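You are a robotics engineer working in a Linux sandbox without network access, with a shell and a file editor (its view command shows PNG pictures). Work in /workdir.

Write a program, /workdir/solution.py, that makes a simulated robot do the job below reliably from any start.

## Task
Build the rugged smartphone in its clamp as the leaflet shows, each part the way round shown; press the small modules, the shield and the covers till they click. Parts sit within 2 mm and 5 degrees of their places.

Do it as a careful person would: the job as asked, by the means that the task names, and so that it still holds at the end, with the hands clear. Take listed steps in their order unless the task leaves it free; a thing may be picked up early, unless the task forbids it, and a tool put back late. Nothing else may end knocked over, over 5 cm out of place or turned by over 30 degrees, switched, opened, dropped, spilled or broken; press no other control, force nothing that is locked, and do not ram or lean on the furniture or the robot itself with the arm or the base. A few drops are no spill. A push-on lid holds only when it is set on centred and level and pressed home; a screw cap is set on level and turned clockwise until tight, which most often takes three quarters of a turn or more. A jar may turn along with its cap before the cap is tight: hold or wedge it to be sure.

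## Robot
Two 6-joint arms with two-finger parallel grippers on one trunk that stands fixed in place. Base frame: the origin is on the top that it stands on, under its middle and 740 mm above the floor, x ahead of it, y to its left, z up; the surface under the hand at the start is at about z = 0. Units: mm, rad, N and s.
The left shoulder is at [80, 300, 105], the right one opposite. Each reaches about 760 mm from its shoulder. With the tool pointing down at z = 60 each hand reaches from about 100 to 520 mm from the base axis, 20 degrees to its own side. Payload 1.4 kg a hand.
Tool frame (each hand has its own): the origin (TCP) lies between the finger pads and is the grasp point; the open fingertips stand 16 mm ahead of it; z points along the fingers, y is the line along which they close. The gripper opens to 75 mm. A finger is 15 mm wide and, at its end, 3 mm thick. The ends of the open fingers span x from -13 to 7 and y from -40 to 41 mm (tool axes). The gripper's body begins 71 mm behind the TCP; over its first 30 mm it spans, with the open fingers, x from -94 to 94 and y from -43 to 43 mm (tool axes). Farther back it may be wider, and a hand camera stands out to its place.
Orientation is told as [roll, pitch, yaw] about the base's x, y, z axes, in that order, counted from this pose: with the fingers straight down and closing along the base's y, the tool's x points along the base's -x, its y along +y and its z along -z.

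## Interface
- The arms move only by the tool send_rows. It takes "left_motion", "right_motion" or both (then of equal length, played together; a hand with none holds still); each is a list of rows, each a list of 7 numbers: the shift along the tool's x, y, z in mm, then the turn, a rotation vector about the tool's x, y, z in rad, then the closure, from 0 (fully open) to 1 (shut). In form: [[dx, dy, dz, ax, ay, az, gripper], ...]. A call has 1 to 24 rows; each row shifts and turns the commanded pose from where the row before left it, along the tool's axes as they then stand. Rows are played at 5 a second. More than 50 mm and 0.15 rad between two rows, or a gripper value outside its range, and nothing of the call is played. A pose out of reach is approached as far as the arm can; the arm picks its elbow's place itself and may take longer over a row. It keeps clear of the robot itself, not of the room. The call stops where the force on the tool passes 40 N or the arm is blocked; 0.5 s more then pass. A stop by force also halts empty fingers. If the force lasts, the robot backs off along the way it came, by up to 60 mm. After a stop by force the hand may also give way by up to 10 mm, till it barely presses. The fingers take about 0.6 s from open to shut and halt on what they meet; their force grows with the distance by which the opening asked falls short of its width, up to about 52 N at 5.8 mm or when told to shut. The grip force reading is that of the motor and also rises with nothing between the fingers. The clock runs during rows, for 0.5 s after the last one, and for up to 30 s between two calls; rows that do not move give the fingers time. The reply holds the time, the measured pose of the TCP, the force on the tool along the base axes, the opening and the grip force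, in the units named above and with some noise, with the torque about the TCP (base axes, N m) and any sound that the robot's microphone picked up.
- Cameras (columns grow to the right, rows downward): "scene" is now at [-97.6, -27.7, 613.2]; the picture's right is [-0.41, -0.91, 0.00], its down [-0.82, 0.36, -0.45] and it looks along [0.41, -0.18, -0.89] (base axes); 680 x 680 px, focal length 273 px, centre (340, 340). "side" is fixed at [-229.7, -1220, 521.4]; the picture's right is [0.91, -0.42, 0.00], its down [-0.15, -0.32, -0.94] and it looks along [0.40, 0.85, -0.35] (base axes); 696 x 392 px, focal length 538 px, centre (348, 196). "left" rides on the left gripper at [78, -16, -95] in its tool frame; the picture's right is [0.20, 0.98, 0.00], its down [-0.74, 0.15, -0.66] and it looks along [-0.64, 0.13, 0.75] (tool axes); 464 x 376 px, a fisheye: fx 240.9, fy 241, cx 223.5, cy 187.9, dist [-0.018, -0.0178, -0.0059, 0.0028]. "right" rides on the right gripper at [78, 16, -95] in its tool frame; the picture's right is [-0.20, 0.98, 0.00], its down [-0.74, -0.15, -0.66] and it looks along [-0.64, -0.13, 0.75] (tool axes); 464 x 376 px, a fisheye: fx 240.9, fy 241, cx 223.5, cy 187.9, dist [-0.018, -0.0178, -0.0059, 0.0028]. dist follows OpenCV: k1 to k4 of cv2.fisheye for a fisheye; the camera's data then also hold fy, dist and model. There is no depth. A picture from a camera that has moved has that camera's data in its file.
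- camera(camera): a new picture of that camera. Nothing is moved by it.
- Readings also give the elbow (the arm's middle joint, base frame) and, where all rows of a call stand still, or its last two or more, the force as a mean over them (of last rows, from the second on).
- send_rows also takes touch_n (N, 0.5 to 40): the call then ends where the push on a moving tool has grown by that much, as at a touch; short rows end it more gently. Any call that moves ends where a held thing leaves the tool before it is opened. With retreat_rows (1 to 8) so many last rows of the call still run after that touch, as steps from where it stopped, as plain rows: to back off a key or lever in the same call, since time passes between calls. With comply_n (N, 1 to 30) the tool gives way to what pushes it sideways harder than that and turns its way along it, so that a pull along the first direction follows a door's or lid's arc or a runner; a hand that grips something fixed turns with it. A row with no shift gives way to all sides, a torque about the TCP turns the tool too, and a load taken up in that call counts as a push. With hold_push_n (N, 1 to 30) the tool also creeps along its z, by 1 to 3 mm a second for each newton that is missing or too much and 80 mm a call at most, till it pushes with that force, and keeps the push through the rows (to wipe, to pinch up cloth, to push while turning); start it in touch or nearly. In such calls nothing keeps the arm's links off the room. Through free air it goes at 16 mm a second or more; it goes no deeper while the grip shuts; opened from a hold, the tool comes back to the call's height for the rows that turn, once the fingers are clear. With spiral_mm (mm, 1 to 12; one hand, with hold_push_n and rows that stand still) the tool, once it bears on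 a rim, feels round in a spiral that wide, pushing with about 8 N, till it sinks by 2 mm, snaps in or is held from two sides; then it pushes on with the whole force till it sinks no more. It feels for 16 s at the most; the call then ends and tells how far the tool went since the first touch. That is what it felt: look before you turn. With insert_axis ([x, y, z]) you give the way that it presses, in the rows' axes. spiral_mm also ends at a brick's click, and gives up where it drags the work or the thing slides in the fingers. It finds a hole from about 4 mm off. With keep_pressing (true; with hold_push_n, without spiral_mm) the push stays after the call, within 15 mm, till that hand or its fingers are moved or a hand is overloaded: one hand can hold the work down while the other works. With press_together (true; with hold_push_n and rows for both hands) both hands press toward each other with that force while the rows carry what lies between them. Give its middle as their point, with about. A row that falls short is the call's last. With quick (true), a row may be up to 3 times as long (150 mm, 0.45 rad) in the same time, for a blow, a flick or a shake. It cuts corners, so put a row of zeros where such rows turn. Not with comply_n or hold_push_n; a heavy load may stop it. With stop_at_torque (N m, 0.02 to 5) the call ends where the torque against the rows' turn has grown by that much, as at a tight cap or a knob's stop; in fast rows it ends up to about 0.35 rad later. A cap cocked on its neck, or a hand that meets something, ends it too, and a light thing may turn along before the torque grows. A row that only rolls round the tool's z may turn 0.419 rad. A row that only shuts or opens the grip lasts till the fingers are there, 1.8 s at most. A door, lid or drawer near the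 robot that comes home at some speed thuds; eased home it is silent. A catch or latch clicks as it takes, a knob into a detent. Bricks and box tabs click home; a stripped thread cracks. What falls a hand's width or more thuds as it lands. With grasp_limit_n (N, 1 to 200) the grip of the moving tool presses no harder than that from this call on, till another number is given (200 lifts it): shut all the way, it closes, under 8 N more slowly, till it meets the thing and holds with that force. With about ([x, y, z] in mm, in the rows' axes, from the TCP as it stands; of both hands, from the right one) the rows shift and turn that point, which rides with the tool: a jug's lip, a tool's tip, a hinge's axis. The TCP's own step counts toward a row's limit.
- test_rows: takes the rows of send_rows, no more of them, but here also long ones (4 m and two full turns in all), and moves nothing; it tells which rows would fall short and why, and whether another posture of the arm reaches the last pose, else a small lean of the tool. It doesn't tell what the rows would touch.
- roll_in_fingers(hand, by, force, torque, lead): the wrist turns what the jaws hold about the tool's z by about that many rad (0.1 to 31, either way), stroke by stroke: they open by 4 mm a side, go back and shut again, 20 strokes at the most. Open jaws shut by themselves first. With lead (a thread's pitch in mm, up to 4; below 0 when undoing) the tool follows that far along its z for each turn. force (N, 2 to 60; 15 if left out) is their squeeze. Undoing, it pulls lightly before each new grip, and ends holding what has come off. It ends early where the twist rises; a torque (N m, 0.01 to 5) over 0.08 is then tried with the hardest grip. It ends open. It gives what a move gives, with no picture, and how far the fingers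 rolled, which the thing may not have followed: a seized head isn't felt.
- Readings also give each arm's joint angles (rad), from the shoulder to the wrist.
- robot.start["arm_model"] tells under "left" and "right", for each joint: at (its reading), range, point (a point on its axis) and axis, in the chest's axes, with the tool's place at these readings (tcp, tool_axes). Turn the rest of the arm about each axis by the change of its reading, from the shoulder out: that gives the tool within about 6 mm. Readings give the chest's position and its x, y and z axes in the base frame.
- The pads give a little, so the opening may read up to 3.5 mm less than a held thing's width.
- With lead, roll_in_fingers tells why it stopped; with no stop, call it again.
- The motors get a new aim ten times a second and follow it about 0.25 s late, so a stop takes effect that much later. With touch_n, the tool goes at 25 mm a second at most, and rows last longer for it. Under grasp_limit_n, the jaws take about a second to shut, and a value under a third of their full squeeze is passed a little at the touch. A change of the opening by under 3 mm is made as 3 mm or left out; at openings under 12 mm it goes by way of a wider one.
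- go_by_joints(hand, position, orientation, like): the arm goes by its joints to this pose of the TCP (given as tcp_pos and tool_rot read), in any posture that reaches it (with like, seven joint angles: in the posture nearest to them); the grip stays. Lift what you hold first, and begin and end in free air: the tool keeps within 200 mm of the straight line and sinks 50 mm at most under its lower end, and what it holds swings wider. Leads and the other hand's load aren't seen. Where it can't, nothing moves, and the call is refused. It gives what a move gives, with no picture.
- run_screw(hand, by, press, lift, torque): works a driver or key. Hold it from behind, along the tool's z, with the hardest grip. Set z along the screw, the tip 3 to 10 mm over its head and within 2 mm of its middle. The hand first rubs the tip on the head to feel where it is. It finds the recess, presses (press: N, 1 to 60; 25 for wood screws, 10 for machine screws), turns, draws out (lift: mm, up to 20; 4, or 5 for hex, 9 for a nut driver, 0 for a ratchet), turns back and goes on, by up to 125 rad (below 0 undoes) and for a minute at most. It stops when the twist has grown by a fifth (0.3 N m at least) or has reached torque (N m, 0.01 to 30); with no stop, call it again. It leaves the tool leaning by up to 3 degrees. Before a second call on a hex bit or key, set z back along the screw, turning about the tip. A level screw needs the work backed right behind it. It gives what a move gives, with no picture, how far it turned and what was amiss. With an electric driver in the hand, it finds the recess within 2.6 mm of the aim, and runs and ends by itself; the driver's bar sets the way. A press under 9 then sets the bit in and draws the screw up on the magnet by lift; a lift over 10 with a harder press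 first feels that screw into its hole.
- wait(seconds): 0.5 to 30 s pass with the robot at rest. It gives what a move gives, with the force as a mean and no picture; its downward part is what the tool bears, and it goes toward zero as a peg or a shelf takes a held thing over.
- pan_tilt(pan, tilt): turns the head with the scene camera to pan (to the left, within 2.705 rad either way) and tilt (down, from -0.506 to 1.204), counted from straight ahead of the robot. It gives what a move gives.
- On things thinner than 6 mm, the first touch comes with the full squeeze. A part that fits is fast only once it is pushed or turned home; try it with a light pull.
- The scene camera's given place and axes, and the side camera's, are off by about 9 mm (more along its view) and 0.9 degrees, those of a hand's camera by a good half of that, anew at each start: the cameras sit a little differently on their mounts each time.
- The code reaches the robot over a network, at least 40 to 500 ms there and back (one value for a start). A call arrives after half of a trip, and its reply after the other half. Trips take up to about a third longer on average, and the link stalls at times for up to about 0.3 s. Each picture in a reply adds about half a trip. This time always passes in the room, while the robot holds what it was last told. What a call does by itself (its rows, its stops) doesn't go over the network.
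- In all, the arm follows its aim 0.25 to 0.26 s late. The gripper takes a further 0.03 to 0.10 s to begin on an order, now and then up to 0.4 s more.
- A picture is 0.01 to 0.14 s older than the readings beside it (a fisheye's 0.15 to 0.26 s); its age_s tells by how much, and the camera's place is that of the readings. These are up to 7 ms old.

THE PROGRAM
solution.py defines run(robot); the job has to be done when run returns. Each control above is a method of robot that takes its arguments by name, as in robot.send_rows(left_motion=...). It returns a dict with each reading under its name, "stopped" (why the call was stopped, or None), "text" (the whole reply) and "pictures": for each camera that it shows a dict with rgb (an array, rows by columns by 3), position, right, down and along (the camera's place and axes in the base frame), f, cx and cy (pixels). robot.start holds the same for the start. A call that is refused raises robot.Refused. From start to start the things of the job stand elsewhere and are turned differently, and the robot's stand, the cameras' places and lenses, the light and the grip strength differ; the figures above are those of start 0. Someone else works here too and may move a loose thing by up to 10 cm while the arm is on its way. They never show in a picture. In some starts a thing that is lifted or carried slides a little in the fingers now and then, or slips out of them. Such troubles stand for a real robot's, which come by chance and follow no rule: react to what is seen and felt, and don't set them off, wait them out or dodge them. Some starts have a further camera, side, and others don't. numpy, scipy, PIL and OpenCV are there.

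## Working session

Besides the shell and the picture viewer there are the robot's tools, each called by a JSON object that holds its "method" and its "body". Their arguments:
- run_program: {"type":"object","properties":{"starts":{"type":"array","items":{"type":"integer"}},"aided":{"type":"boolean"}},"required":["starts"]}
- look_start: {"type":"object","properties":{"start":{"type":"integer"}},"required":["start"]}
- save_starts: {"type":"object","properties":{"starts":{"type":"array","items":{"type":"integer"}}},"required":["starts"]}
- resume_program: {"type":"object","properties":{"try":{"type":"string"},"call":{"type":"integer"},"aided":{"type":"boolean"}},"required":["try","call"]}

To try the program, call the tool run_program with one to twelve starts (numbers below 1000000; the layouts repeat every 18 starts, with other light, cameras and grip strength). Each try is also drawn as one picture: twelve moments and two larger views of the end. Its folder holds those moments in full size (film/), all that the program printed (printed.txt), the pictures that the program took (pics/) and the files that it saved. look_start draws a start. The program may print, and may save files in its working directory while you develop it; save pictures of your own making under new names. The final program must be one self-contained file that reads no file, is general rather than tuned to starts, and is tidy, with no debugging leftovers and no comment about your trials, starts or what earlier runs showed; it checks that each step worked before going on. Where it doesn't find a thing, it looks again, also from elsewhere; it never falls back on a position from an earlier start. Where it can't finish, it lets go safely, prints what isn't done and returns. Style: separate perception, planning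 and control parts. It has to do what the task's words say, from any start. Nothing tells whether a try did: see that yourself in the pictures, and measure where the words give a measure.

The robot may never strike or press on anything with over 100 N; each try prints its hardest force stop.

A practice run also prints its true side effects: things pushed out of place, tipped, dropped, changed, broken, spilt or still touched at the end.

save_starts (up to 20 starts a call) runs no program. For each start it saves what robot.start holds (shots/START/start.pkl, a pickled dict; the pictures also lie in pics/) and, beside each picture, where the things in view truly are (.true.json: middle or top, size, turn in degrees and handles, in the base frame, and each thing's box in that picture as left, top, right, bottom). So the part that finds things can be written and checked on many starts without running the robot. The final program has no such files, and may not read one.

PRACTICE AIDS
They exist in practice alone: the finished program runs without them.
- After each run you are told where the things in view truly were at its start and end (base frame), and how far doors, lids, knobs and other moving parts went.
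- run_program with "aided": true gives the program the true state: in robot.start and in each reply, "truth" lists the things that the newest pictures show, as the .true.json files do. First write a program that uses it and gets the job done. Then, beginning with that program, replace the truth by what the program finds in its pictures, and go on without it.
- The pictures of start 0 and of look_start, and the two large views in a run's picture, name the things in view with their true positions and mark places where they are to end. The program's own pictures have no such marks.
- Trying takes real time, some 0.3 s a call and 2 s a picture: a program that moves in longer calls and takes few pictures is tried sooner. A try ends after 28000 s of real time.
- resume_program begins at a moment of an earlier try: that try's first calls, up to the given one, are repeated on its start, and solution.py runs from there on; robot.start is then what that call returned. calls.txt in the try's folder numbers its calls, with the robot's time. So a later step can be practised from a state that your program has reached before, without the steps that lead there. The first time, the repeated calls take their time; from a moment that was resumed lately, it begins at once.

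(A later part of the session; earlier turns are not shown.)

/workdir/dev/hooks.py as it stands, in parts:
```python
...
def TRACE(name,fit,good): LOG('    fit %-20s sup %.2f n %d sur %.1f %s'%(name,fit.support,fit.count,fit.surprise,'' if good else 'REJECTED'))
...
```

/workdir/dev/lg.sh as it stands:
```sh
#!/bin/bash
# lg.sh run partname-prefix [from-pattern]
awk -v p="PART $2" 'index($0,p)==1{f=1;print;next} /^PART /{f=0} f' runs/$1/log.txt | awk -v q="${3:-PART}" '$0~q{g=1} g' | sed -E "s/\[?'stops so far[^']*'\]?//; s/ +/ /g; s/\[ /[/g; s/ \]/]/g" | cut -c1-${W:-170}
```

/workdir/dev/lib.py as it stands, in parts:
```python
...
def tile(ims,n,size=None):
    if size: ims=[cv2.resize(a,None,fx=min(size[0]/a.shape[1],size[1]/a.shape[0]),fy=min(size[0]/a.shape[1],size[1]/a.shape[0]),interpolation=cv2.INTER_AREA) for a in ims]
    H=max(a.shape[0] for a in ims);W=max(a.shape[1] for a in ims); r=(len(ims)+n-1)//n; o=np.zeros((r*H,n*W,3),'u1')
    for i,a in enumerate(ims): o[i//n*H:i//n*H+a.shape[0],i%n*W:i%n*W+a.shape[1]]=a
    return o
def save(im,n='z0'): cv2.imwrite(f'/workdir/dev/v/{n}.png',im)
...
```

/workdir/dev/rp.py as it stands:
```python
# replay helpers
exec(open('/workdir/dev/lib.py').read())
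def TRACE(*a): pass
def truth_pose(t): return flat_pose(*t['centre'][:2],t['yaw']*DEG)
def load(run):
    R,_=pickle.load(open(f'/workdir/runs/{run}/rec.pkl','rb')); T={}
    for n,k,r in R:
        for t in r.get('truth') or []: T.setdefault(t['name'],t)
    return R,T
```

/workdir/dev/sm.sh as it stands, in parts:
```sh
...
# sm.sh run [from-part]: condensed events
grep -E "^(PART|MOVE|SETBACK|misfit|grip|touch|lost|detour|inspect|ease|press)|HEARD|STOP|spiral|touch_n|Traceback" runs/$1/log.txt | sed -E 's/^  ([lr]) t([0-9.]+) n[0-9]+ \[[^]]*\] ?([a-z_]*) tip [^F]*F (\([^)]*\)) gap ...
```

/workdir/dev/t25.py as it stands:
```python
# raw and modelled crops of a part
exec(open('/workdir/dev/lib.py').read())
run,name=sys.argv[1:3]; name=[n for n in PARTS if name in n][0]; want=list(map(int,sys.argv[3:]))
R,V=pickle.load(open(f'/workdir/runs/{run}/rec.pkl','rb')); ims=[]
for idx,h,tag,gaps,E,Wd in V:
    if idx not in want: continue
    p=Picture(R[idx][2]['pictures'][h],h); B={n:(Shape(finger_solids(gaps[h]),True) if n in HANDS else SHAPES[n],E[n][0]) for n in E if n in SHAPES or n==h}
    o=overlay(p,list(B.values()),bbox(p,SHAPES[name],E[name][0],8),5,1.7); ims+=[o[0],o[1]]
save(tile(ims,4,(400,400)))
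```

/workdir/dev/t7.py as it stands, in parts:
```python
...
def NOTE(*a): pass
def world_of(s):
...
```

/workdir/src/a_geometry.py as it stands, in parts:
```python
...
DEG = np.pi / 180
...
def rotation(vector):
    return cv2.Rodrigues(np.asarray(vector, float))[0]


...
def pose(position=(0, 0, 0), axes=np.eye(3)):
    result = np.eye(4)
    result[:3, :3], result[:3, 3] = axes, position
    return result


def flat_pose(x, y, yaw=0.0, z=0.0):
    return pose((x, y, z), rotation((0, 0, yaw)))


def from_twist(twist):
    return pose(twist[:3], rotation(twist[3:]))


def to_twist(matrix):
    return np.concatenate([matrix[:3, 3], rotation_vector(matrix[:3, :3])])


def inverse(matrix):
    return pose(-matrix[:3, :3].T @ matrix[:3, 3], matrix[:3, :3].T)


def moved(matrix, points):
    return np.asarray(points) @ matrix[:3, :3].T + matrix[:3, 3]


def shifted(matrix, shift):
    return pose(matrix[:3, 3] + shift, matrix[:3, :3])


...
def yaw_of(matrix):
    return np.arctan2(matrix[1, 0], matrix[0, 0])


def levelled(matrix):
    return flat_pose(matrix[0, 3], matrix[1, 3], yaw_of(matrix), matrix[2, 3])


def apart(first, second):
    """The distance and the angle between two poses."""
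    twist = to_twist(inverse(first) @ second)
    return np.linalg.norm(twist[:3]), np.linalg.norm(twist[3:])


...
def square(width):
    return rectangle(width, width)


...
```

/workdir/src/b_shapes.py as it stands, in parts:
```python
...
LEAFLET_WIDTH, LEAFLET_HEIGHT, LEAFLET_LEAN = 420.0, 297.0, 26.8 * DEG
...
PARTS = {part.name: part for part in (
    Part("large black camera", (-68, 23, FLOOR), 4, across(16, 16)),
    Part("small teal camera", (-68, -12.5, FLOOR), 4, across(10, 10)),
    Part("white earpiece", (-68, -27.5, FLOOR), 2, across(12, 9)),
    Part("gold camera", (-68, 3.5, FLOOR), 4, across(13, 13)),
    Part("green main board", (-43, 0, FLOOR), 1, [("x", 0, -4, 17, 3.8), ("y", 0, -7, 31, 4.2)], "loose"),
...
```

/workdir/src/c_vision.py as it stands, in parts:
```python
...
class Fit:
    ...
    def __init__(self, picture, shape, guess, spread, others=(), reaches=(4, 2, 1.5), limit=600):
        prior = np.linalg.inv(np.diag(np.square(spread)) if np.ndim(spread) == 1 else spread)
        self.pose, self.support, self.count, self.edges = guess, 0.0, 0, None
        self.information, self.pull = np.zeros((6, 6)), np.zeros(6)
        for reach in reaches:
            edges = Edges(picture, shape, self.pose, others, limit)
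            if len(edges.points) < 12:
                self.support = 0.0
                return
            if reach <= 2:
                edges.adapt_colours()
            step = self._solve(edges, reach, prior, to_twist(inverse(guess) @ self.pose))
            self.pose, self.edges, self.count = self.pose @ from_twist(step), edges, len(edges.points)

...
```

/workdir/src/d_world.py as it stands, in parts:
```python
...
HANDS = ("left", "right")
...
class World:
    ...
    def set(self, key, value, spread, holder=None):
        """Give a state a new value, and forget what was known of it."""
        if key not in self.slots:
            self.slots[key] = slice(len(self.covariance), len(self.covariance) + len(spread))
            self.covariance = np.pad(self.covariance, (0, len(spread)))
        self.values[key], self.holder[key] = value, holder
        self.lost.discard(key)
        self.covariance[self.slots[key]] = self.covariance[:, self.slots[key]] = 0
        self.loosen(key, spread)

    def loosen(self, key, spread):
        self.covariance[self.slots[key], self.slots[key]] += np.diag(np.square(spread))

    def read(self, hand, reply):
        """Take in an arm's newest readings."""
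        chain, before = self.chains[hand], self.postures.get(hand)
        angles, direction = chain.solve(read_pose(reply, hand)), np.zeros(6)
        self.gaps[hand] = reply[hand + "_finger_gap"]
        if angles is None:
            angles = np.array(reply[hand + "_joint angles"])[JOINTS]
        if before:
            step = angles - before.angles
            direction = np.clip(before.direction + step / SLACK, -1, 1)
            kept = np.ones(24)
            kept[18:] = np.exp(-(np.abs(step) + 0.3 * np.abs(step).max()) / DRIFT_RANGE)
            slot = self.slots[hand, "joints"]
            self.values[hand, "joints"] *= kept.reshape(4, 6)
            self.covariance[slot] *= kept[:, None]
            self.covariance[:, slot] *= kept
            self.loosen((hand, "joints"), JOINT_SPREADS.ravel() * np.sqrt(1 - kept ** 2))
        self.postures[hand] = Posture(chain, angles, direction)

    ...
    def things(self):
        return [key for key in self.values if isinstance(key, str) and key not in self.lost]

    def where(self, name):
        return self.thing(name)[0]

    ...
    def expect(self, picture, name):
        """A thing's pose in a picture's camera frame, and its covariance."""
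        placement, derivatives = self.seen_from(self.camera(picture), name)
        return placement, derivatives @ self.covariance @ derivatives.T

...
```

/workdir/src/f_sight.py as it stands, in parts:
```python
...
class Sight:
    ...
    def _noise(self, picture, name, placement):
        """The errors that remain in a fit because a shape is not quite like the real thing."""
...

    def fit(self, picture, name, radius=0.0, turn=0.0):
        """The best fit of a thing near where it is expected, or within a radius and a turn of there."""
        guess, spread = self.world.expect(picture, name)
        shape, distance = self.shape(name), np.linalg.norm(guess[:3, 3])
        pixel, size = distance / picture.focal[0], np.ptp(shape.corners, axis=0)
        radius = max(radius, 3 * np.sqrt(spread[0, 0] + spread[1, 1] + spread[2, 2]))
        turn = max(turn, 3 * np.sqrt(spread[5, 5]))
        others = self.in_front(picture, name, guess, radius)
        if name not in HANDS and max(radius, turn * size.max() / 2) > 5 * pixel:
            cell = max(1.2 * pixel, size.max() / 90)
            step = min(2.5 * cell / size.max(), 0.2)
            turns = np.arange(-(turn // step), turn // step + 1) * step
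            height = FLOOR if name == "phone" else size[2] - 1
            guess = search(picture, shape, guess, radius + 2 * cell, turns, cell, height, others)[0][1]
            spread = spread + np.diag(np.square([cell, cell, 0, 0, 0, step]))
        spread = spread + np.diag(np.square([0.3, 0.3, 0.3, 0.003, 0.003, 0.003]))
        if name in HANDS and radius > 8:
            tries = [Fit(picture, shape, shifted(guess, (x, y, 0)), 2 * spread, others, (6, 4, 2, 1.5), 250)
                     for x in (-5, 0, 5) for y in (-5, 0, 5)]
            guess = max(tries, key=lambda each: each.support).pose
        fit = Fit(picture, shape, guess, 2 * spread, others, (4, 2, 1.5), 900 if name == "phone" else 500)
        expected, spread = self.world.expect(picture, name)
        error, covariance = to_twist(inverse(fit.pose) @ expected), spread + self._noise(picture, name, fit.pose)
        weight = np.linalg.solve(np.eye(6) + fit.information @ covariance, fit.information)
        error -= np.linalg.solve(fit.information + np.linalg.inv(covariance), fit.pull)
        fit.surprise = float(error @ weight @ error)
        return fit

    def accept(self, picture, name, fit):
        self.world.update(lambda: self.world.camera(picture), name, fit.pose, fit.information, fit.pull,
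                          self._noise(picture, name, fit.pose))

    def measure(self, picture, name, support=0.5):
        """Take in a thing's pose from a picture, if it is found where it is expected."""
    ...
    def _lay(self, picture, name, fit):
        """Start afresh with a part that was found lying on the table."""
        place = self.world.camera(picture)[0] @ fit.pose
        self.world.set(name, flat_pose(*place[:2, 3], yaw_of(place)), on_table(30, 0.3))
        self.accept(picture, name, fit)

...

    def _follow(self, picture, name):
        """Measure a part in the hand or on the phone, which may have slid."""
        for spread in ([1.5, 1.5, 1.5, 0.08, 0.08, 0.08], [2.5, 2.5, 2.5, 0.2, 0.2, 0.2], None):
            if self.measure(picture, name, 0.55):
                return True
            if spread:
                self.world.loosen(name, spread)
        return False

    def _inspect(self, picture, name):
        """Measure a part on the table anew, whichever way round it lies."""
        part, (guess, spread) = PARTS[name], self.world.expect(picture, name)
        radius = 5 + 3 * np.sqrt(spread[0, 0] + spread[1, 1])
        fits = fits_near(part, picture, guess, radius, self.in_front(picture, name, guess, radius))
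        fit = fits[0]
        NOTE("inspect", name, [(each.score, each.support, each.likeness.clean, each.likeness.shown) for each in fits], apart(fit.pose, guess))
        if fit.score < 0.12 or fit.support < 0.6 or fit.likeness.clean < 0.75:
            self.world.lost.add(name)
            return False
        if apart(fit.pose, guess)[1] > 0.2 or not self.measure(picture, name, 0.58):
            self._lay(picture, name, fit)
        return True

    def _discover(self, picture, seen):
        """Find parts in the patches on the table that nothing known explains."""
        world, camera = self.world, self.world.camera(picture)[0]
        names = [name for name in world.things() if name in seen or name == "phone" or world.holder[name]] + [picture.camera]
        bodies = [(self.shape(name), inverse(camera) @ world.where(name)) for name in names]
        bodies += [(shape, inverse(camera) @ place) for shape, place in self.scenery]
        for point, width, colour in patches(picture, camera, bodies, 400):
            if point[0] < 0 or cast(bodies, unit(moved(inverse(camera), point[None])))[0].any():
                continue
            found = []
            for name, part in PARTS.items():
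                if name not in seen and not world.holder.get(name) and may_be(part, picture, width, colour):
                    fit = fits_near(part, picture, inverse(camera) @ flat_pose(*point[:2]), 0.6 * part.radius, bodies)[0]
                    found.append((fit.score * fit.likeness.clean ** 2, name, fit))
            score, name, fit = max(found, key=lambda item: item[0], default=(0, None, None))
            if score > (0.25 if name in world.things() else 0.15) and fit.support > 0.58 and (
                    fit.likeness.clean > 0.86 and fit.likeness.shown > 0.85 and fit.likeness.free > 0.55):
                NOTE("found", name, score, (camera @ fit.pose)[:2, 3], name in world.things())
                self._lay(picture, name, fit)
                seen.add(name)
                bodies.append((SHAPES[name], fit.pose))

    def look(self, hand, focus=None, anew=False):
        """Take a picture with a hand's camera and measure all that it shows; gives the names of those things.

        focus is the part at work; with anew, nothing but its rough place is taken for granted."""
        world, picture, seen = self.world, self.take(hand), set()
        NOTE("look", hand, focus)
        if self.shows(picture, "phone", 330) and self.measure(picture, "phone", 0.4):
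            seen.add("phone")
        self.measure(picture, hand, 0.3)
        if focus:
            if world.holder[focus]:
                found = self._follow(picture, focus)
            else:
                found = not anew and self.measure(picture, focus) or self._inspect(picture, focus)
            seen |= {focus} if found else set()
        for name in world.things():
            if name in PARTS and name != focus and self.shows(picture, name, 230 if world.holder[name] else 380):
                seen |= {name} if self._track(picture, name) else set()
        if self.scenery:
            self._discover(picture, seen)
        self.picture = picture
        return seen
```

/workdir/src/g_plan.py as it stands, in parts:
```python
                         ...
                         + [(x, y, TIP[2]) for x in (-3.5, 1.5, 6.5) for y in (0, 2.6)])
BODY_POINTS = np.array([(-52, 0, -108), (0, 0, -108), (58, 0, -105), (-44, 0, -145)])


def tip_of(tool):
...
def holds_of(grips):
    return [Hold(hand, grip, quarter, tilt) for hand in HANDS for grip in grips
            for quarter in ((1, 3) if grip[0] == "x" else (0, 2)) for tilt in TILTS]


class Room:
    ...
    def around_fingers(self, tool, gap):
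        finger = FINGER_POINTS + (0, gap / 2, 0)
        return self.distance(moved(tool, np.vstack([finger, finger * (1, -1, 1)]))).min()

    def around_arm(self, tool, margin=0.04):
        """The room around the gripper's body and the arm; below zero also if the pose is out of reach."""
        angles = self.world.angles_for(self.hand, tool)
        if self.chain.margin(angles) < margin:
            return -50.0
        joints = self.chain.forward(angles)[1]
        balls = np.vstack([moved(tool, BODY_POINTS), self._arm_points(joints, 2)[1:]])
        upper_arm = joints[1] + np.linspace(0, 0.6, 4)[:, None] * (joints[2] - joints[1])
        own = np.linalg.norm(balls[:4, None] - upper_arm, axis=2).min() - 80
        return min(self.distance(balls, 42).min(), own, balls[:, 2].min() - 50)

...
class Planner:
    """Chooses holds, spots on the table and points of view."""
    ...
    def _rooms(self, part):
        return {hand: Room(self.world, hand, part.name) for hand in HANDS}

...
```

View /workdir/runs/015_start0/film/02_164s.png

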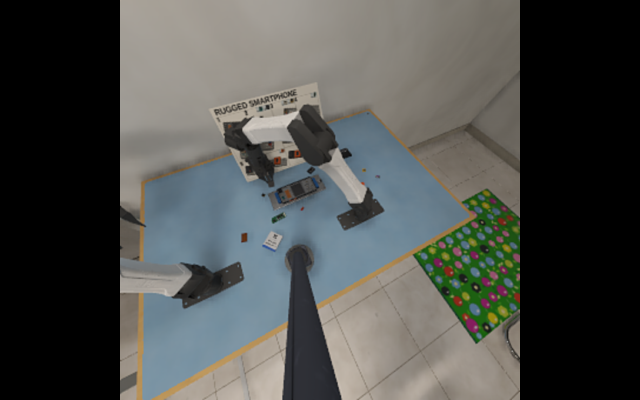

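```bash
cd /workdir && cat > dev/t27.py <<'E'
exec(open('/workdir/dev/lib.py').read())
R,V=pickle.load(open(f'/workdir/runs/015_start0/rec.pkl','rb'))
print([t for t in R[0][2]['truth'] if t['name']=='leaflet'])
print([t for t in R[0][2]['truth'] if 'phone' in t['name'] or 'clamp' in t['name']])
for idx,h,tag,gaps,E,Wd in V:
    if idx in range(95,110) or idx in range(620,632): print(idx,h,tag,Wd[h].round(2).tolist(), Wd['phone'][:3,3])
ims=[]
for i in (105,628):
    p=R[i][2]['pictures']; print(i,R[i][0],list(p))
    ims.append(np.clip(p['right']['rgb'][::-1,::-1,::-1]*1.3,0,255).astype('u1'))
save(tile(ims,2))
E
OMP_NUM_THREADS=1 python dev/t27.py
```

```text
[{'name': 'leaflet', 'centre': [511.0, -123.0, 133.0], 'size': [420.0, 193.0, 265.0], 'yaw': -91.0, 'tilt': 0, 'foot_top_z': [0.0, 265.0]}]
[]
96 right white earpiece [[-0.99, -0.05, 0.13, 367.07], [-0.04, 1.0, 0.01, -4.75], [-0.13, 0.0, -0.99, 58.2], [0.0, 0.0, 0.0, 1.0]] [271.92 -97.79   0.08]
98 right white earpiece [[-0.97, -0.19, 0.13, 372.17], [-0.19, 0.98, 0.02, -5.53], [-0.13, -0.0, -0.99, 31.08], [0.0, 0.0, 0.0, 1.0]] [271.96 -97.84   0.08]
105 right white earpiece [[-0.97, -0.2, 0.12, 370.51], [-0.2, 0.98, 0.03, -3.94], [-0.12, 0.01, -0.99, 21.67], [0.0, 0.0, 0.0, 1.0]] [272.01 -97.81   0.08]
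620 right loudspeaker [[-0.9, -0.44, 0.0, 352.78], [-0.44, 0.9, -0.0, -199.6], [0.0, -0.0, -1.0, 56.39], [0.0, 0.0, 0.0, 1.0]] [270.04 -96.65   0.15]
622 right loudspeaker [[-0.9, -0.44, -0.0, 352.29], [-0.44, 0.9, -0.0, -199.79], [0.0, -0.0, -1.0, 30.16], [0.0, 0.0, 0.0, 1.0]] [270.04 -96.65   0.16]
628 right loudspeaker [[-0.89, -0.45, 0.0, 350.77], [-0.45, 0.89, 0.0, -199.87], [-0.0, 0.0, -1.0, 22.85], [0.0, 0.0, 0.0, 1.0]] [270.03 -96.66   0.16]
105 camera ['right']
628 camera ['right']
```

View /workdir/dev/v/z0.png

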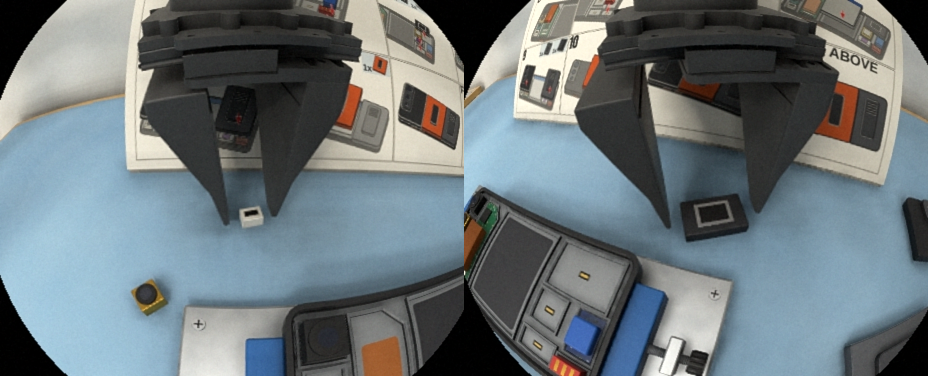

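```bash
cd /workdir && grep -E "^found" runs/015_start0/log.txt | head -20 | cut -c1-140; cat > dev/t27.py <<'E'
exec(open('/workdir/dev/lib.py').read())
R,V=pickle.load(open(f'/workdir/runs/015_start0/rec.pkl','rb'))
tr={}
for i,(n,k,r) in enumerate(R[:700]):
    for t in r.get('truth') or []: tr[t['name']]=t
    if i in (105,628):
        idx,h,tag,gaps,E,Wd=[v for v in V if v[0]==i][0]
        off=np.r_[np.array(tr[tag]['centre'][:2])-Wd[tag][:2,3],0]; T=shifted(Wd[h],off)
        L=flat_pose(*tr['leaflet']['centre'][:2],(tr['leaflet']['yaw']+90)*DEG)@pose((-96.5,0,0))@pose(axes=rotation((0,LEAFLET_LEAN,0)))
        M=inverse(L)@T; print(i,off,'plane in tool: n',M[0,:3],'d',M[0,3])
        for p in [(-94,43,-71),(-94,-43,-71),(-94,0,-71),(-94,0,-101),(-52.7,20,-41.5)]: print('  ',p,moved(M,np.array(p,float)))
        print('  balls',-moved(M,BODY_POINTS)[:,0]-42)
E
OMP_NUM_THREADS=1 python dev/t27.py
```

```text
found orange battery door 0.53 [174.1 -349.14] False TRUE [174.0, -348.0] yaw 157.0 tilt 0 z [0.0, 14.0]
found grey speaker cover 0.63 [278.34 -333.31] False TRUE [278.0, -334.0] yaw -164.0 tilt 0 z [0.0, 14.0]
found green main board 0.57 [190.72 19.29] False TRUE [193.0, 18.0] yaw 5.0 tilt 0 z [0.0, 7.0]
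found large black camera 0.46 [349.21 -104.05] False TRUE [351.0, -106.0] yaw -136.0 tilt 0 z [0.0, 9.0]
found gold camera 0.52 [318.77 44.64] False TRUE [322.0, 42.0] yaw 40.0 tilt 0 z [0.0, 9.0]
found red headphone jack 0.45 [184.61 -85.63] False TRUE [187.0, -87.0] yaw -59.0 tilt 0 z [0.0, 7.0]
found blue charging module 0.71 [355.42 -274.77] False TRUE [355.0, -276.0] yaw -103.0 tilt 0 z [0.0, 7.0]
found white earpiece 0.69 [371.67 -4.] False TRUE [374.0, -7.0] yaw -77.0 tilt 0 z [0.0, 7.0]
found small teal camera 0.57 [162.69 -231.84] False TRUE [164.0, -233.0] yaw -169.0 tilt 0 z [0.0, 9.0]
found silver battery 0.47 [105.85 72.96] False TRUE [109.0, 69.0] yaw 41.0 tilt 0 z [0.0, 9.0]
found copper shield 0.73 [168.43 168.96] False TRUE [172.0, 164.0] yaw 75.0 tilt 0 z [0.0, 6.0]
found loudspeaker 0.52 [352.5 -201.87] False TRUE [355.0, -204.0] yaw -64.0 tilt 0 z [0.0, 8.0]
found yellow card reader 0.67 [241.47 -434.8] False TRUE [244.0, -436.0] yaw -24.0 tilt 0 z [0.0, 7.0]
found silver buzzer 0.37 [182.57 -472.44] False TRUE [186.0, -473.0] yaw 51.0 tilt 0 z [0.0, 7.0]
found black camera cover 0.66 [373.07 -390.86] False TRUE [378.0, -391.0] yaw 180.0 tilt 0 z [0.0, 14.0]
found white earpiece 0.35 [371.16 -5.4] True TRUE [374.0, -7.0] yaw -77.0 tilt 0 z [0.0, 7.0]
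found white earpiece 0.32 [371.32 -5.09] True TRUE [374.0, -7.0] yaw -77.0 tilt 0 z [0.0, 7.0]
found white earpiece 0.35 [369.48 -6.74] True TRUE [374.0, -7.0] yaw -77.0 tilt 0 z [0.0, 7.0]
found blue charging module 0.48 [352.33 -276.11] True TRUE [355.0, -276.0] yaw -103.0 tilt 0 z [0.0, 7.0]
found blue charging module 0.51 [352.12 -277.66] True TRUE [355.0, -276.0] yaw -103.0 tilt 0 z [0.0, 7.0]
105 [ 2.36 -1.91  0.  ] plane in tool: n [-0.81 -0.2   0.55] d -49.631191174685966
   (-94, 43, -71) [-21.36 174.62 105.69]
   (-94, -43, -71) [ -4.41  90.69 113.68]
   (-94, 0, -71) [-12.89 132.65 109.68]
   (-94, 0, -101) [-29.49 131.68 134.65]
   (-52.7, 20, -41.5) [-33.91 144.23  60.7 ]
  balls [ 25.35  67.42 112.69  52.31]
628 [ 4.64 -3.34  0.  ] plane in tool: n [-0.78 -0.43  0.45] d -65.87041491625712
   (-94, 43, -71) [-42.92  -1.05  83.72]
   (-94, -43, -71) [ -6.08 -76.5  102.31]
   (-94, 0, -71) [-24.5  -38.78  93.01]
   (-94, 0, -101) [-38.08 -38.82 119.76]
   (-52.7, 20, -41.5) [-52.01 -41.01  45.96]
  balls [ 32.09  72.76 116.76  55.09]
```

```bash
cd /workdir && for r in 015_start0 015_start3; do awk '/^PART/{p=$2" "$3} /spiral_mm/{print p": "$0}' runs/$r/log.txt | sed -E 's/ +[lr] t[0-9.]+ n2 \[[^]]*\] spiral_mm tip \[[^]]*\]//; s/gap [0-9.]+//' | cut -c1-130 | uniq -c -w 14 | head -0;  awk '/^PART/{p=$2" "$3} /spiral_mm/{print p": "$0}' runs/$r/log.txt | sed -E 's/ +[lr] t[0-9.]+ n2 \[[^]]*\] spiral_mm tip \[[^]]*\]//; s/gap [0-9.]+//; s/F \([^)]*\)//' | cut -c1-120 | sort | uniq -c; done; cat dev/t7.py
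```

```text
      1 blue charging:   STOP it sank and bears again, or is held from two sides; the comm HEARD snap 
      1 gold camera:   STOP it sank and bears again, or is held from two sides; the comm HEARD snap 
      1 large black:   STOP it sank and bears again, or is held from two sides; the comm HEARD snap 
      7 loudspeaker :     
      1 red headphone:   STOP it sank and bears again, or is held from two sides; the comm HEARD snap 
      1 silver buzzer:   STOP it sank and bears again, or is held from two sides; the comm HEARD snap 
      1 small teal:   STOP it sank and bears again, or is held from two sides; the comm HEARD snap 
      1 white earpiece:   STOP it sank and bears again, or is held from two sides; the comm HEARD snap 
      1 yellow card:   STOP it sank and bears again, or is held from two sides; the comm HEARD snap 
      1 gold camera:   STOP it sank and bears again, or is held from two sides; the comm HEARD snap 
      1 large black:   STOP it sank and bears again, or is held from two sides; the comm HEARD snap 
     19 red headphone:     
      6 small teal:     
      1 small teal:   STOP it sank and bears again, or is held from two sides; the comm HEARD snap 
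      1 white earpiece:     
exec(open('/workdir/dev/rp.py').read()); import json
def NOTE(*a): pass
def world_of(s):
    st=pickle.load(open(f'/workdir/shots/{s}/start.pkl','rb')); T={}
    for f in glob.glob(f'/workdir/shots/{s}/pics/*.true.json'):
        for t in json.load(open(f))['things']: T[t['name']]=t
    if glob.glob(f'/workdir/runs/014_start{s+18}'): T=load(f'014_start{s+18}')[1]
    w=World(st); L=T['leaflet']; w.leaflet=flat_pose(*L['centre'][:2],(L['yaw']+90)*DEG)@pose((-96,0,0)); sp=Picture(st['pictures']['scene']); P=find_phone(sp,sp.pose)[1]
    w.set('phone',shifted(P,(w.leaflet-find_leaflet([(sp,sp.pose)],P))[:3,3]),on_table(12,0.04))
    for n,t in T.items():
        if n in PARTS: w.set(n,truth_pose(t),on_table(1,.01))
    return w,T
if __name__=='__main__':
  for s in map(int,sys.argv[1:]) if sys.argv[1:] else range(18):
    w,T=world_of(s); pl=Planner(w); o=''; t0=time.time()
    for n,p in PARTS.items():
        x=''
        for k in range(4):
            if n not in T: x='?'; break
            m=pl.next_move(p)
            if not m: x+='NONE'; break
            if m.spot is None: x+='%s%d'%(m.hold.hand[0],round(m.hold.tilt*10)); break
            x+=m.hold.hand[0]+('>' if m.part is p else '!'); w.set(m.part.name,m.spot,on_table(1,.01)); pl.setbacks[n,'detour']+=1
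        o+='%-6s'%x; w.set(n,p.places[0],on_table(1,.01),'phone')
    print('%2d'%s,w.where('phone')[:2,3].round(),o,'%.0fs'%(time.time()-t0))
```

```bash
cd /workdir && for r in 015_start0 015_start3; do grep -E "^touch" runs/$r/log.txt | awk '{printf "%s ",$2}'; echo; grep -E "^grip" runs/$r/log.txt | sed -E 's/grip [a-z]+ ([a-z]+)[a-z ]*/\1 /' | tr '\n' ';'; echo; done; dev/lg.sh 015_start0 "gold" | grep -v "^ fit" | cut -c1-120
```

```text
-0.97 1.49 0.12 1.62 -0.35 -0.27 -0.20 -0.32 0.02 -0.14 1.79 1.18 0.22 
black [-0.41 -1.25 2.06] -1.00;teal [-0.27 -0.92 -0.11] -1.20;earpiece [0.1 0.04 -4.03] -1.10;earpiece [0.27 0.26 0.54] -1.10;camera [-0.45 1.35 -0.23] -1.10;main [-0.18 0.17 -0.56] -1.00;main [0.92 -0.22 -0.76] -1.10;shield [-0.57 -0.43 0.33] -1.30;shield [-0.67 0.44 1.14] -1.30;headphone [-0.18 0.19 0.42] -1.20;charging [-0.73 0.46 0.33] -1.10;grip loudspeaker [-0.33 0.38 -0.25] -1.00;grip loudspeaker [0.26 0.34 1.13] -1.00;grip loudspeaker [0.42 0.22 0.26] -1.20;buzzer [0.41 -0. 0.27] -1.20;buzzer [0.45 -0.01 0.21] -1.20;buzzer [0.5 -0.01 0.17] -1.20;buzzer [-0.41 0.04 0.19] -1.20;buzzer [-1.61 -0.51 -1.32] -1.20;card [-0.48 -0.3 1.01] -1.00;battery [-0.25 0.74 1.48] -0.60;camera [-0.63 -0.15 -0.52] -0.90;camera [0.02 -0.41 0.11] -0.90;camera [0.55 -0.25 1.03] -1.90;speaker [-0.27 0.09 -0.45] -1.20;speaker [-0.32 -0.25 -1.47] -2.00;speaker [-0.6 0.32 -1.31] -2.00;speaker [-0.33 0.78 0.83] -1.20;speaker [0.27 -0.27 -0.84] -2.00;speaker [-0.88 0.32 -0.7] -2.00;speaker [-0.17 -0.28 -0.86] -0.90;speaker [0.04 0.06 0.26] -2.00;speaker [-0.25 0.5 -0.47] -1.20;speaker [-0.01 -0.33 -1.43] -2.00;speaker [-0.13 0.3 -0.22] -2.00;speaker [0.58 -0.28 -0.3] -2.00;speaker [-0.48 -0.34 -1.24] -2.00;battery [-0.37 -0.49 -0.43] -1.00;
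2.11 -0.38 0.19 -0.13 0.35 0.63 0.59 0.24 0.32 0.28 0.46 0.24 0.33 0.19 0.23 0.64 0.79 0.03 1.33 1.13 0.47 0.58 
black [0.45 -0.65 0.22] -1.10;teal [0.07 0.47 0.71] -1.00;teal [-0.26 1.23 0.43] -0.80;teal [-0.34 -0.27 1.91] -1.00;earpiece [-0.22 -0.41 -0.69] -1.10;earpiece [-0.31 -0. 0.01] -1.10;camera [0.22 0.23 -0.03] -1.00;main [0.19 -0.17 -1.06] -1.00;main [0.27 -0.13 -1.29] -1.00;main [0.42 -0.48 -0.11] -1.00;main [0.22 0.4 -2.17] -1.00;main [0.22 -0.41 0.8] -1.00;main [-0.41 -0.19 -1.26] -1.00;main [-0.24 1.27 0.02] -1.00;main [-0.1 -0.25 -0.04] -1.20;main [0.11 0.43 -0.41] -1.00;main [0.44 -0.93 0.36] -1.00;shield [0.63 0.2 0.31] -1.30;shield [-0.72 -0.14 0.25] -1.30;shield [0.37 -0.24 0.17] -1.20;shield [-0.62 0.34 -0.2] -1.20;shield [-0.66 0. 0.6] -1.30;shield [0.2 0.08 0.81] -1.30;shield [-0.94 0.41 0.22] -1.20;shield [-0.15 -0.14 0.87] -1.20;headphone [0. -0.01 0.22] -1.10;headphone [-0.2 0.04 0.16] -1.10;headphone [-0.06 -0.02 0.33] -1.10;headphone [-0.33 0.52 0.52] -0.90;headphone [-0.82 0.43 -0.73] -1.10;headphone [0.08 -0.21 1.91] -1.10;headphone [0.01 0.37 -0.76] -1.10;headphone [0.32 -0.09 0.87] -1.10;headphone [0.3 0.07 -0.51] -1.10;headphone [0.71 -0.06 -0.02] -1.10;headphone [-0.47 0.19 -0.51] -0.90;headphone [-0.77 0.06 0.42] -1.10;headphone [0.38 -0.04 -1.63] -1.10;headphone [0.11 0.41 0.03] -1.10;headphone [0.5 -0.22 -0.] -0.90;headphone [0.75 1.37 -1.26] -0.90;headphone [0.47 0.72 0.29] -1.10;
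PART gold camera
direct 0.13
MOVE gold camera (left x 3) 0.00 place
 r t209.6 n16 [-79.25 -419.93 -67.92] tip [264.44 -442.25 118.12] F (-0.80 0.40 -0.70) gap 16.00 
 l t213.9 n18 [-120.8 -356.86 93.12] tip [320.88 44.05 42.32] F (0.00 0.60 0.80) gap 25.20 
look left gold camera #148
inspect gold camera ((0.45 0.81 1.00 1.00)) (0.59 0.00)
 l t215.5 n2 [1.56 0.16 25.95] tip [320.5 44.92 16.53] F (2.70 -3.50 0.60) gap 25.20 
look left gold camera #150
found blue charging module 0.48 [352.33 -276.11] True TRUE [355.0, -276.0] yaw -103.0 tilt 0 z [0.0, 7.0]
 l t217.1 n1 [1.59 -1.92 3.71] tip [318.99 45.03 13.41] F (0.80 -0.70 0.70) gap 25.20 
 l t217.9 n1 [0.24 -0.81 10.29] tip [318.8 45.17 3.04] F (4.80 -4.30 1.60) gap 25.20 
look left gold camera #153
inspect gold camera ((0.15 0.51 0.80 1.00)) (0.25 0.03)
found blue charging module 0.51 [352.12 -277.66] True TRUE [355.0, -276.0] yaw -103.0 tilt 0 z [0.0, 7.0]
 l t220.0 n1 [0.04 -0.72 9.24] tip [317.81 45.55 -0.41] F (3.50 -4.70 5.30) gap 25.20 
touch 0.12
 l t220.8 n1 [-0.17 -0.29 -9.19] tip [316.91 45.44 1.19] F (1.20 -0.90 -0.20) gap 25.20 
 l t221.8 n1 [-1.26 0.43 -1.94] tip [318.51 44.17 3.69] F (3.40 -4.00 -0.20) gap 25.20 
 l t222.7 n1 [0.52 -0. 0.46] tip [318.28 43.93 3.22] F (-0.20 -1.40 0.40) gap 25.20 
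 l t224.1 n1 [0. 0. 0.] tip [317.58 44.3 3.18] F (1.70 -2.20 -0.30) gap 11.90 
look left gold camera #159
found blue charging module 0.55 [351.87 -276.14] True TRUE [355.0, -276.0] yaw -103.0 tilt 0 z [0.0, 7.0]
grip gold camera [-0.45 1.35 -0.23] -1.10
 l t225.7 n2 [-1.06 2.44 -22.57] tip [317.48 45.34 20.49] F (-4.90 4.00 -2.10) gap 11.90 
look left gold camera #161
found blue charging module 0.49 [351.96 -275.93] True TRUE [355.0, -276.0] yaw -103.0 tilt 0 z [0.0, 7.0]
 l t229.9 n13 [2.6 -84.66 -17.56] tip [275.95 -29.29 44.89] F (0.10 1.30 -0.40) gap 11.90 
look left gold camera #163
room 2.56 76.13
 l t231.3 n1 [2.7 -1.91 12.61] tip [274.44 -30.44 32.63] F (-0.40 2.50 1.00) gap 11.90 
look left gold camera #165
 l t232.8 n1 [0.94 0.05 7.11] tip [273.8 -29.96 24.71] F (-1.70 3.60 0.80) gap 11.90 
look left gold camera #167
 l t248.3 n2 [0. 0. 0.] spiral_mm tip [274.53 -29.9 20.56] F (-0.40 -0.10 0.80) gap 11.90 STOP it sank and bears again, 
 l t249.3 n1 [0. 0. 0.] tip [275.04 -31.69 20.05] F (-0.30 0.30 -0.40) gap 17.00 
 l t250.2 n1 [-1.96 -1.12 -19.73] tip [275.38 -32.11 36.79] F (-0.80 4.30 -1.60) gap 17.00 
look left gold camera #171
misfit gold camera 0.24 -0.04 0.47 TRUE [278.0, -32.0] yaw 88.0 tilt 0 z [18.0, 27.0]
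```

```bash
cd /workdir && cp -r src dev/src_v1 && python - <<'E'
import re
def sub(f,a,b,n=1):
    s=open(f).read(); assert s.count(a)>=1,(f,a); assert n!=1 or s.count(a)==1,(f,a,s.count(a)); open(f,'w').write(s.replace(a,b))
# ---- world
f='src/d_world.py'
sub(f,'''        self.lost.discard(key)
        self.covariance[self.slots[key]] = self.covariance[:, self.slots[key]] = 0
        self.loosen(key, spread)

''','''        self.lost.discard(key)
        self.forget(key, spread)

    def forget(self, key, spread):
        """Drop what was known of a state in the directions for which a spread is given."""
        index = self.slots[key].start + np.flatnonzero(spread)
        self.covariance[index] = self.covariance[:, index] = 0
        self.loosen(key, spread)

''')
sub(f,'''    def read(self, hand, reply):''','''    def play(self, name, shift, turn):
        """A spread in the directions in which a thing can move: fingers let it slide along their pads and swing between them."""
        closing = np.abs(self.values[name][1, :3]) > 0.7
        return np.repeat((shift, turn), 3) * (np.r_[~closing, closing] if self.holder[name] in HANDS else 1)

    def read(self, hand, reply):''')
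# ---- sight
f='src/f_sight.py'
sub(f,'''    def fit(self, picture, name, radius=0.0, turn=0.0):
        """The best fit of a thing near where it is expected, or within a radius and a turn of there."""
        guess, spread = self.world.expect(picture, name)
        shape, distance = self.shape(name), np.linalg.norm(guess[:3, 3])
        pixel, size = distance / picture.focal[0], np.ptp(shape.corners, axis=0)
        radius = max(radius, 3 * np.sqrt(spread[0, 0] + spread[1, 1] + spread[2, 2]))
        turn = max(turn, 3 * np.sqrt(spread[5, 5]))
''','''    def fit(self, picture, name, play=np.zeros(6)):
        """The best fit of a thing near where it is expected; play is the spread by which it may have moved since."""
        expected, covariance = self.world.expect(picture, name)
        covariance = covariance + np.diag(np.square(play))
        guess, spread, shape = expected, covariance, self.shape(name)
        pixel, size = np.linalg.norm(guess[:3, 3]) / picture.focal[0], np.ptp(shape.corners, axis=0)
        radius, turn = 3 * np.sqrt(np.trace(spread[:3, :3])), 3 * np.sqrt(spread[5, 5])
''')
sub(f,'''        expected, spread = self.world.expect(picture, name)
        error, covariance = to_twist(inverse(fit.pose) @ expected), spread + self._noise(picture, name, fit.pose)
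''','''        error, covariance = to_twist(inverse(fit.pose) @ expected), covariance + self._noise(picture, name, fit.pose)
''')
sub(f,'''        fit.surprise = float(error @ weight @ error)
''','''        fit.surprise, fit.play = float(error @ weight @ error), play
''')
sub(f,'''    def accept(self, picture, name, fit):
''','''    def accept(self, picture, name, fit):
        if name not in HANDS:
            self.world.loosen(name, fit.play)
''')
s=open(f).read(); a=s.index('    def _follow'); b=s.index('    def _inspect')
s=s[:a]+'''    def _follow(self, picture, name, anew):
        """Measure a part in the hand or on the phone, which may have slid.

        The camera always sees a held part alike, so its pictures are only taken in when they show a change."""
        world = self.world
        fit = still = self.fit(picture, name)
        TRACE(name, fit, True)
        for play in (world.play(name, 0.7, 0.04), world.play(name, 2.5, 0.2), np.repeat((1.5, 0.12), 3)):
            if fit.support < 0.75 or fit.surprise > 12:
                other = self.fit(picture, name, play)
                TRACE("  wider", other, True)
                if other.support > fit.support + 0.1 or other.support > fit.support - 0.05 and other.surprise < fit.surprise - 12:
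                    fit = other
        if fit.support < (0.3 if fit is still else 0.4) or fit.surprise > 40 or fit.count < 25:
            return False
        if anew or fit is not still or world.holder[name] not in HANDS:
            NOTE("   taken", fit.play, to_twist(inverse(still.pose) @ fit.pose))
            self.accept(picture, name, fit)
        return True

    def _confirm(self, picture, name):
        """Measure a part on the table that was seen a moment ago, though the fingers may hide or shade it."""
        return self.measure(picture, name, 0.38) or self._inspect(picture, name)

'''+s[b:]
open(f,'w').write(s)
sub(f,'''                NOTE("found", name, score, (camera @ fit.pose)[:2, 3], name in world.things())
                self._lay(picture, name, fit)
''','''                if name not in world.things() or apart(camera @ fit.pose, world.where(name))[0] > 4:
                    NOTE("found", name, score, (camera @ fit.pose)[:2, 3], name in world.things())
                    self._lay(picture, name, fit)
''')
sub(f,'''                found = self._follow(picture, focus)
            else:
                found = not anew and self.measure(picture, focus) or self._inspect(picture, focus)
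''','''                found = self._follow(picture, focus, anew)
            else:
                found = self._inspect(picture, focus) if anew else self._confirm(picture, focus)
''')
sub(f,'''        focus is the part at work; with anew, nothing but its rough place is taken for granted."""''','''        focus is the part at work; with anew, it is measured afresh."""''')
sub('src/c_vision.py','''        self.pose, self.support, self.count, self.edges = guess, 0.0, 0, None
''','''        self.pose, self.support, self.count, self.play = guess, 0.0, 0, np.zeros(6)
''')
sub('src/c_vision.py','''            self.pose, self.edges, self.count = self.pose @ from_twist(step), edges, len(edges.points)''','''            self.pose, self.count = self.pose @ from_twist(step), len(edges.points)''')
# ---- plan
f='src/g_plan.py'
sub(f,'''(-44, 0, -145)])
''','''(-44, 0, -145)])
BODY_CORNERS = np.array([(x, y, -71) for x in (-94, 20) for y in (-43, 0, 43)])
''')
sub(f,'''        return min(self.distance(balls, 42).min(), own, balls[:, 2].min() - 50)''','''        return min(self.distance(balls, 42).min(), self.distance(moved(tool, BODY_CORNERS), 5).min(), own, balls[:, 2].min() - 50)''')
E
grep -n "\.edges" src/*.py dev/refine.py dev/gather.py dev/t24.py dev/t25.py | grep -v "self.edges" | head; OMP_NUM_THREADS=1 python dev/t7.py
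```

```text
src/c_vision.py:158:        ends, sides = shape.edges[facing], shape.sides[facing]
 0 [ 277. -103.] r0    r0    r0    r0    r0    l0    r0    r0    r-1   r0    r0    r-1   r0    r0    r0     2s
 1 [274.   2.] l0    l0    l-5   l0    l0    l0    l-1   r0    r0    r0    r0    l0    r0    r0    r0     2s
 2 [374.  51.] l0    l0    l0    l-1   l0    l0    l-1   r0    l-1   l0    r-1   l0    l0    r-1   r>l0   2s
 3 [379.  43.] l0    l0    r>l0  l0    l0    l0    l-1   l-2   r-1   r0    l0    l0    r>l0  r-1   r>l0   2s
 4 [375. -46.] l-1   l0    l-2   l-4   l-1   l-1   l>r0  r0    r0    r0    r0    l>r0  r-1   r0    r0     3s
 5 [324. 100.] l0    l0    l0    l0    l0    l0    l0    r>l0  r-1   l0    r-1   l0    r>l0  l0    l0     2s
 6 [325.   1.] l-1   l0    l0    l0    l0    r-1   l-1   r0    l-4   l-1   r0    l0    r-1   r0    r0     2s
 7 [ 326. -196.] r0    r0    r0    l>r0  r0    r0    r>r0  r0    r0    r0    r0    l>r0  r0    r0    r0     3s
 8 [322. -49.] l0    l0    l0    r-1   r0    r4    l>r0  r0    r0    r0    r0    l-1   r-1   r0    r0     3s
 9 [371. -98.] l>r-1 r-1   r0    l-2   r0    r0    r0    r0    r0    r0    r0    r0    r-1   r0    r0     2s
10 [374. 151.] l0    l0    l0    l0    l0    l0    l0    l0    r>l0  l0    l-2   l0    r>l0  r>l0  r>l0   3s
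11 [358.  56.] l0    l0    NONE  l0    l0    l0    r0    r-1   r-1   NONE  l-1   l0    l0    r-1   r>l0   2s
12 [358. -44.] l0    r-1   l0    l0    l-2   r0    r0    l>r0  r0    r2    r0    r2    r-1   r0    r-1    2s
13 [324.  -0.] l4    l0    l0    l0    l0    l0    r0    r0    r0    r-1   r0    l0    r-1   r0    r0     2s
14 [322.  48.] l0    l0    l0    l3    l0    l0    l-1   l0    r0    l0    r0    l2    r>l0  r0    r-1    2s
15 [371.  51.] l0    l0    l0    l0    l0    l0    r0    l-1   r-1   r0    l-1   l0    r>l0  r-1   r>l0   2s
16 [374. -48.] l-1   ?     r-1   l-1   l-1   l-1   l>r0  NONE  r2    r0    r0    r0    r-1   r0    r0     2s
17 [374.  50.] l0    r>l0  l-1   l0    l0    l0    r0    l-1   r-1   r-1   r-1   l0    r>l0  r-1   r>l0   3s
```

```bash
cd /workdir && cat > dev/t28.py <<'E'
import sys; sys.argv=['x']; __name__='m'; exec(open('/workdir/dev/t7.py').read())
for s,names in ((11,['white earpiece','silver buzzer']),(16,['blue charging module'])):
    w,T=world_of(s); print(s,'leaflet',w.leaflet[:2,3],yaw_of(w.leaflet)/DEG,'phone',w.where('phone')[:2,3],yaw_of(w.where('phone'))/DEG,[ (k,v['centre']) for k,v in T.items() if k not in PARTS])
    for n in names:
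        P=inverse(w.where('phone'))@w.where(n); print(' ',n,w.where(n)[:2,3],yaw_of(w.where(n))/DEG,'in phone',P[:2,3],yaw_of(P)/DEG)
        p=PARTS[n]; pl=Planner(w); rooms=pl._rooms(p); o=[]
        for h in holds_of(p.grips):
            t=levelled(w.where(n))@h.tool; r=rooms[h.hand]; o.append((round(min(r.around_arm(t,0.05),r.around_fingers(t,h.width+6)),1),h.side,h.tilt,round(r.around_arm(t,0.05),1),round(r.around_fingers(t,h.width+6),1)))
        print(sorted(o)[::-1][:4])
ims=[cv2.resize(cv2.imread(f'shots/{s}/pics/000_scene.png')[150:450,150:500],None,fx=1.6,fy=1.6) for s in (11,16)]; save(tile(ims,2))
E
OMP_NUM_THREADS=1 python dev/t28.py
```

```text
11 leaflet [526.  66.] 0.0 phone [358.  56.] -94.0 [('leaflet', [622.0, 66.0, 133.0])]
  white earpiece [318. 126.] -121.99999999999999 in phone [-67.04 -44.79] -27.99999999999999
[(np.float64(-3.0), ('left', 'x', 1), -0.48, np.float64(36.7), np.float64(-3.0)), (np.float64(-3.5), ('right', 'x', 1), -0.36, np.float64(48.3), np.float64(-3.5)), (np.float64(-3.5), ('left', 'x', 1), -0.36, np.float64(48.3), np.float64(-3.5)), (np.float64(-4.1), ('right', 'x', 1), -0.24, np.float64(58.5), np.float64(-4.1))]
  silver buzzer [404. 184.] 29.999999999999996 in phone [-130.9    36.96] 124.0
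[(np.float64(-2.3), ('left', 'y', 0), 0.3, np.float64(14.2), np.float64(-2.3)), (np.float64(-2.3), ('left', 'x', 3), -0.36, np.float64(48.3), np.float64(-2.3)), (np.float64(-2.3), ('left', 'x', 3), -0.48, np.float64(36.7), np.float64(-2.3)), (np.float64(-2.9), ('left', 'x', 3), -0.24, np.float64(58.5), np.float64(-2.9))]
16 leaflet [528. -50.] 0.0 phone [374. -48.] -90.0 [('leaflet', [624.0, -50.0, 133.0])]
  blue charging module [ 579. -309.] 35.0 in phone [261. 205.] 125.00000000000001
[(np.float64(-10.9), ('right', 'y', 0), -0.48, np.float64(-10.9), np.float64(2.9)), (np.float64(-22.3), ('right', 'x', 3), -0.24, np.float64(-22.3), np.float64(0.8)), (np.float64(-24.3), ('right', 'y', 0), -0.36, np.float64(-24.3), np.float64(-2.5)), (np.float64(-26.6), ('right', 'x', 3), -0.48, np.float64(-26.6), np.float64(-12.3))]
```

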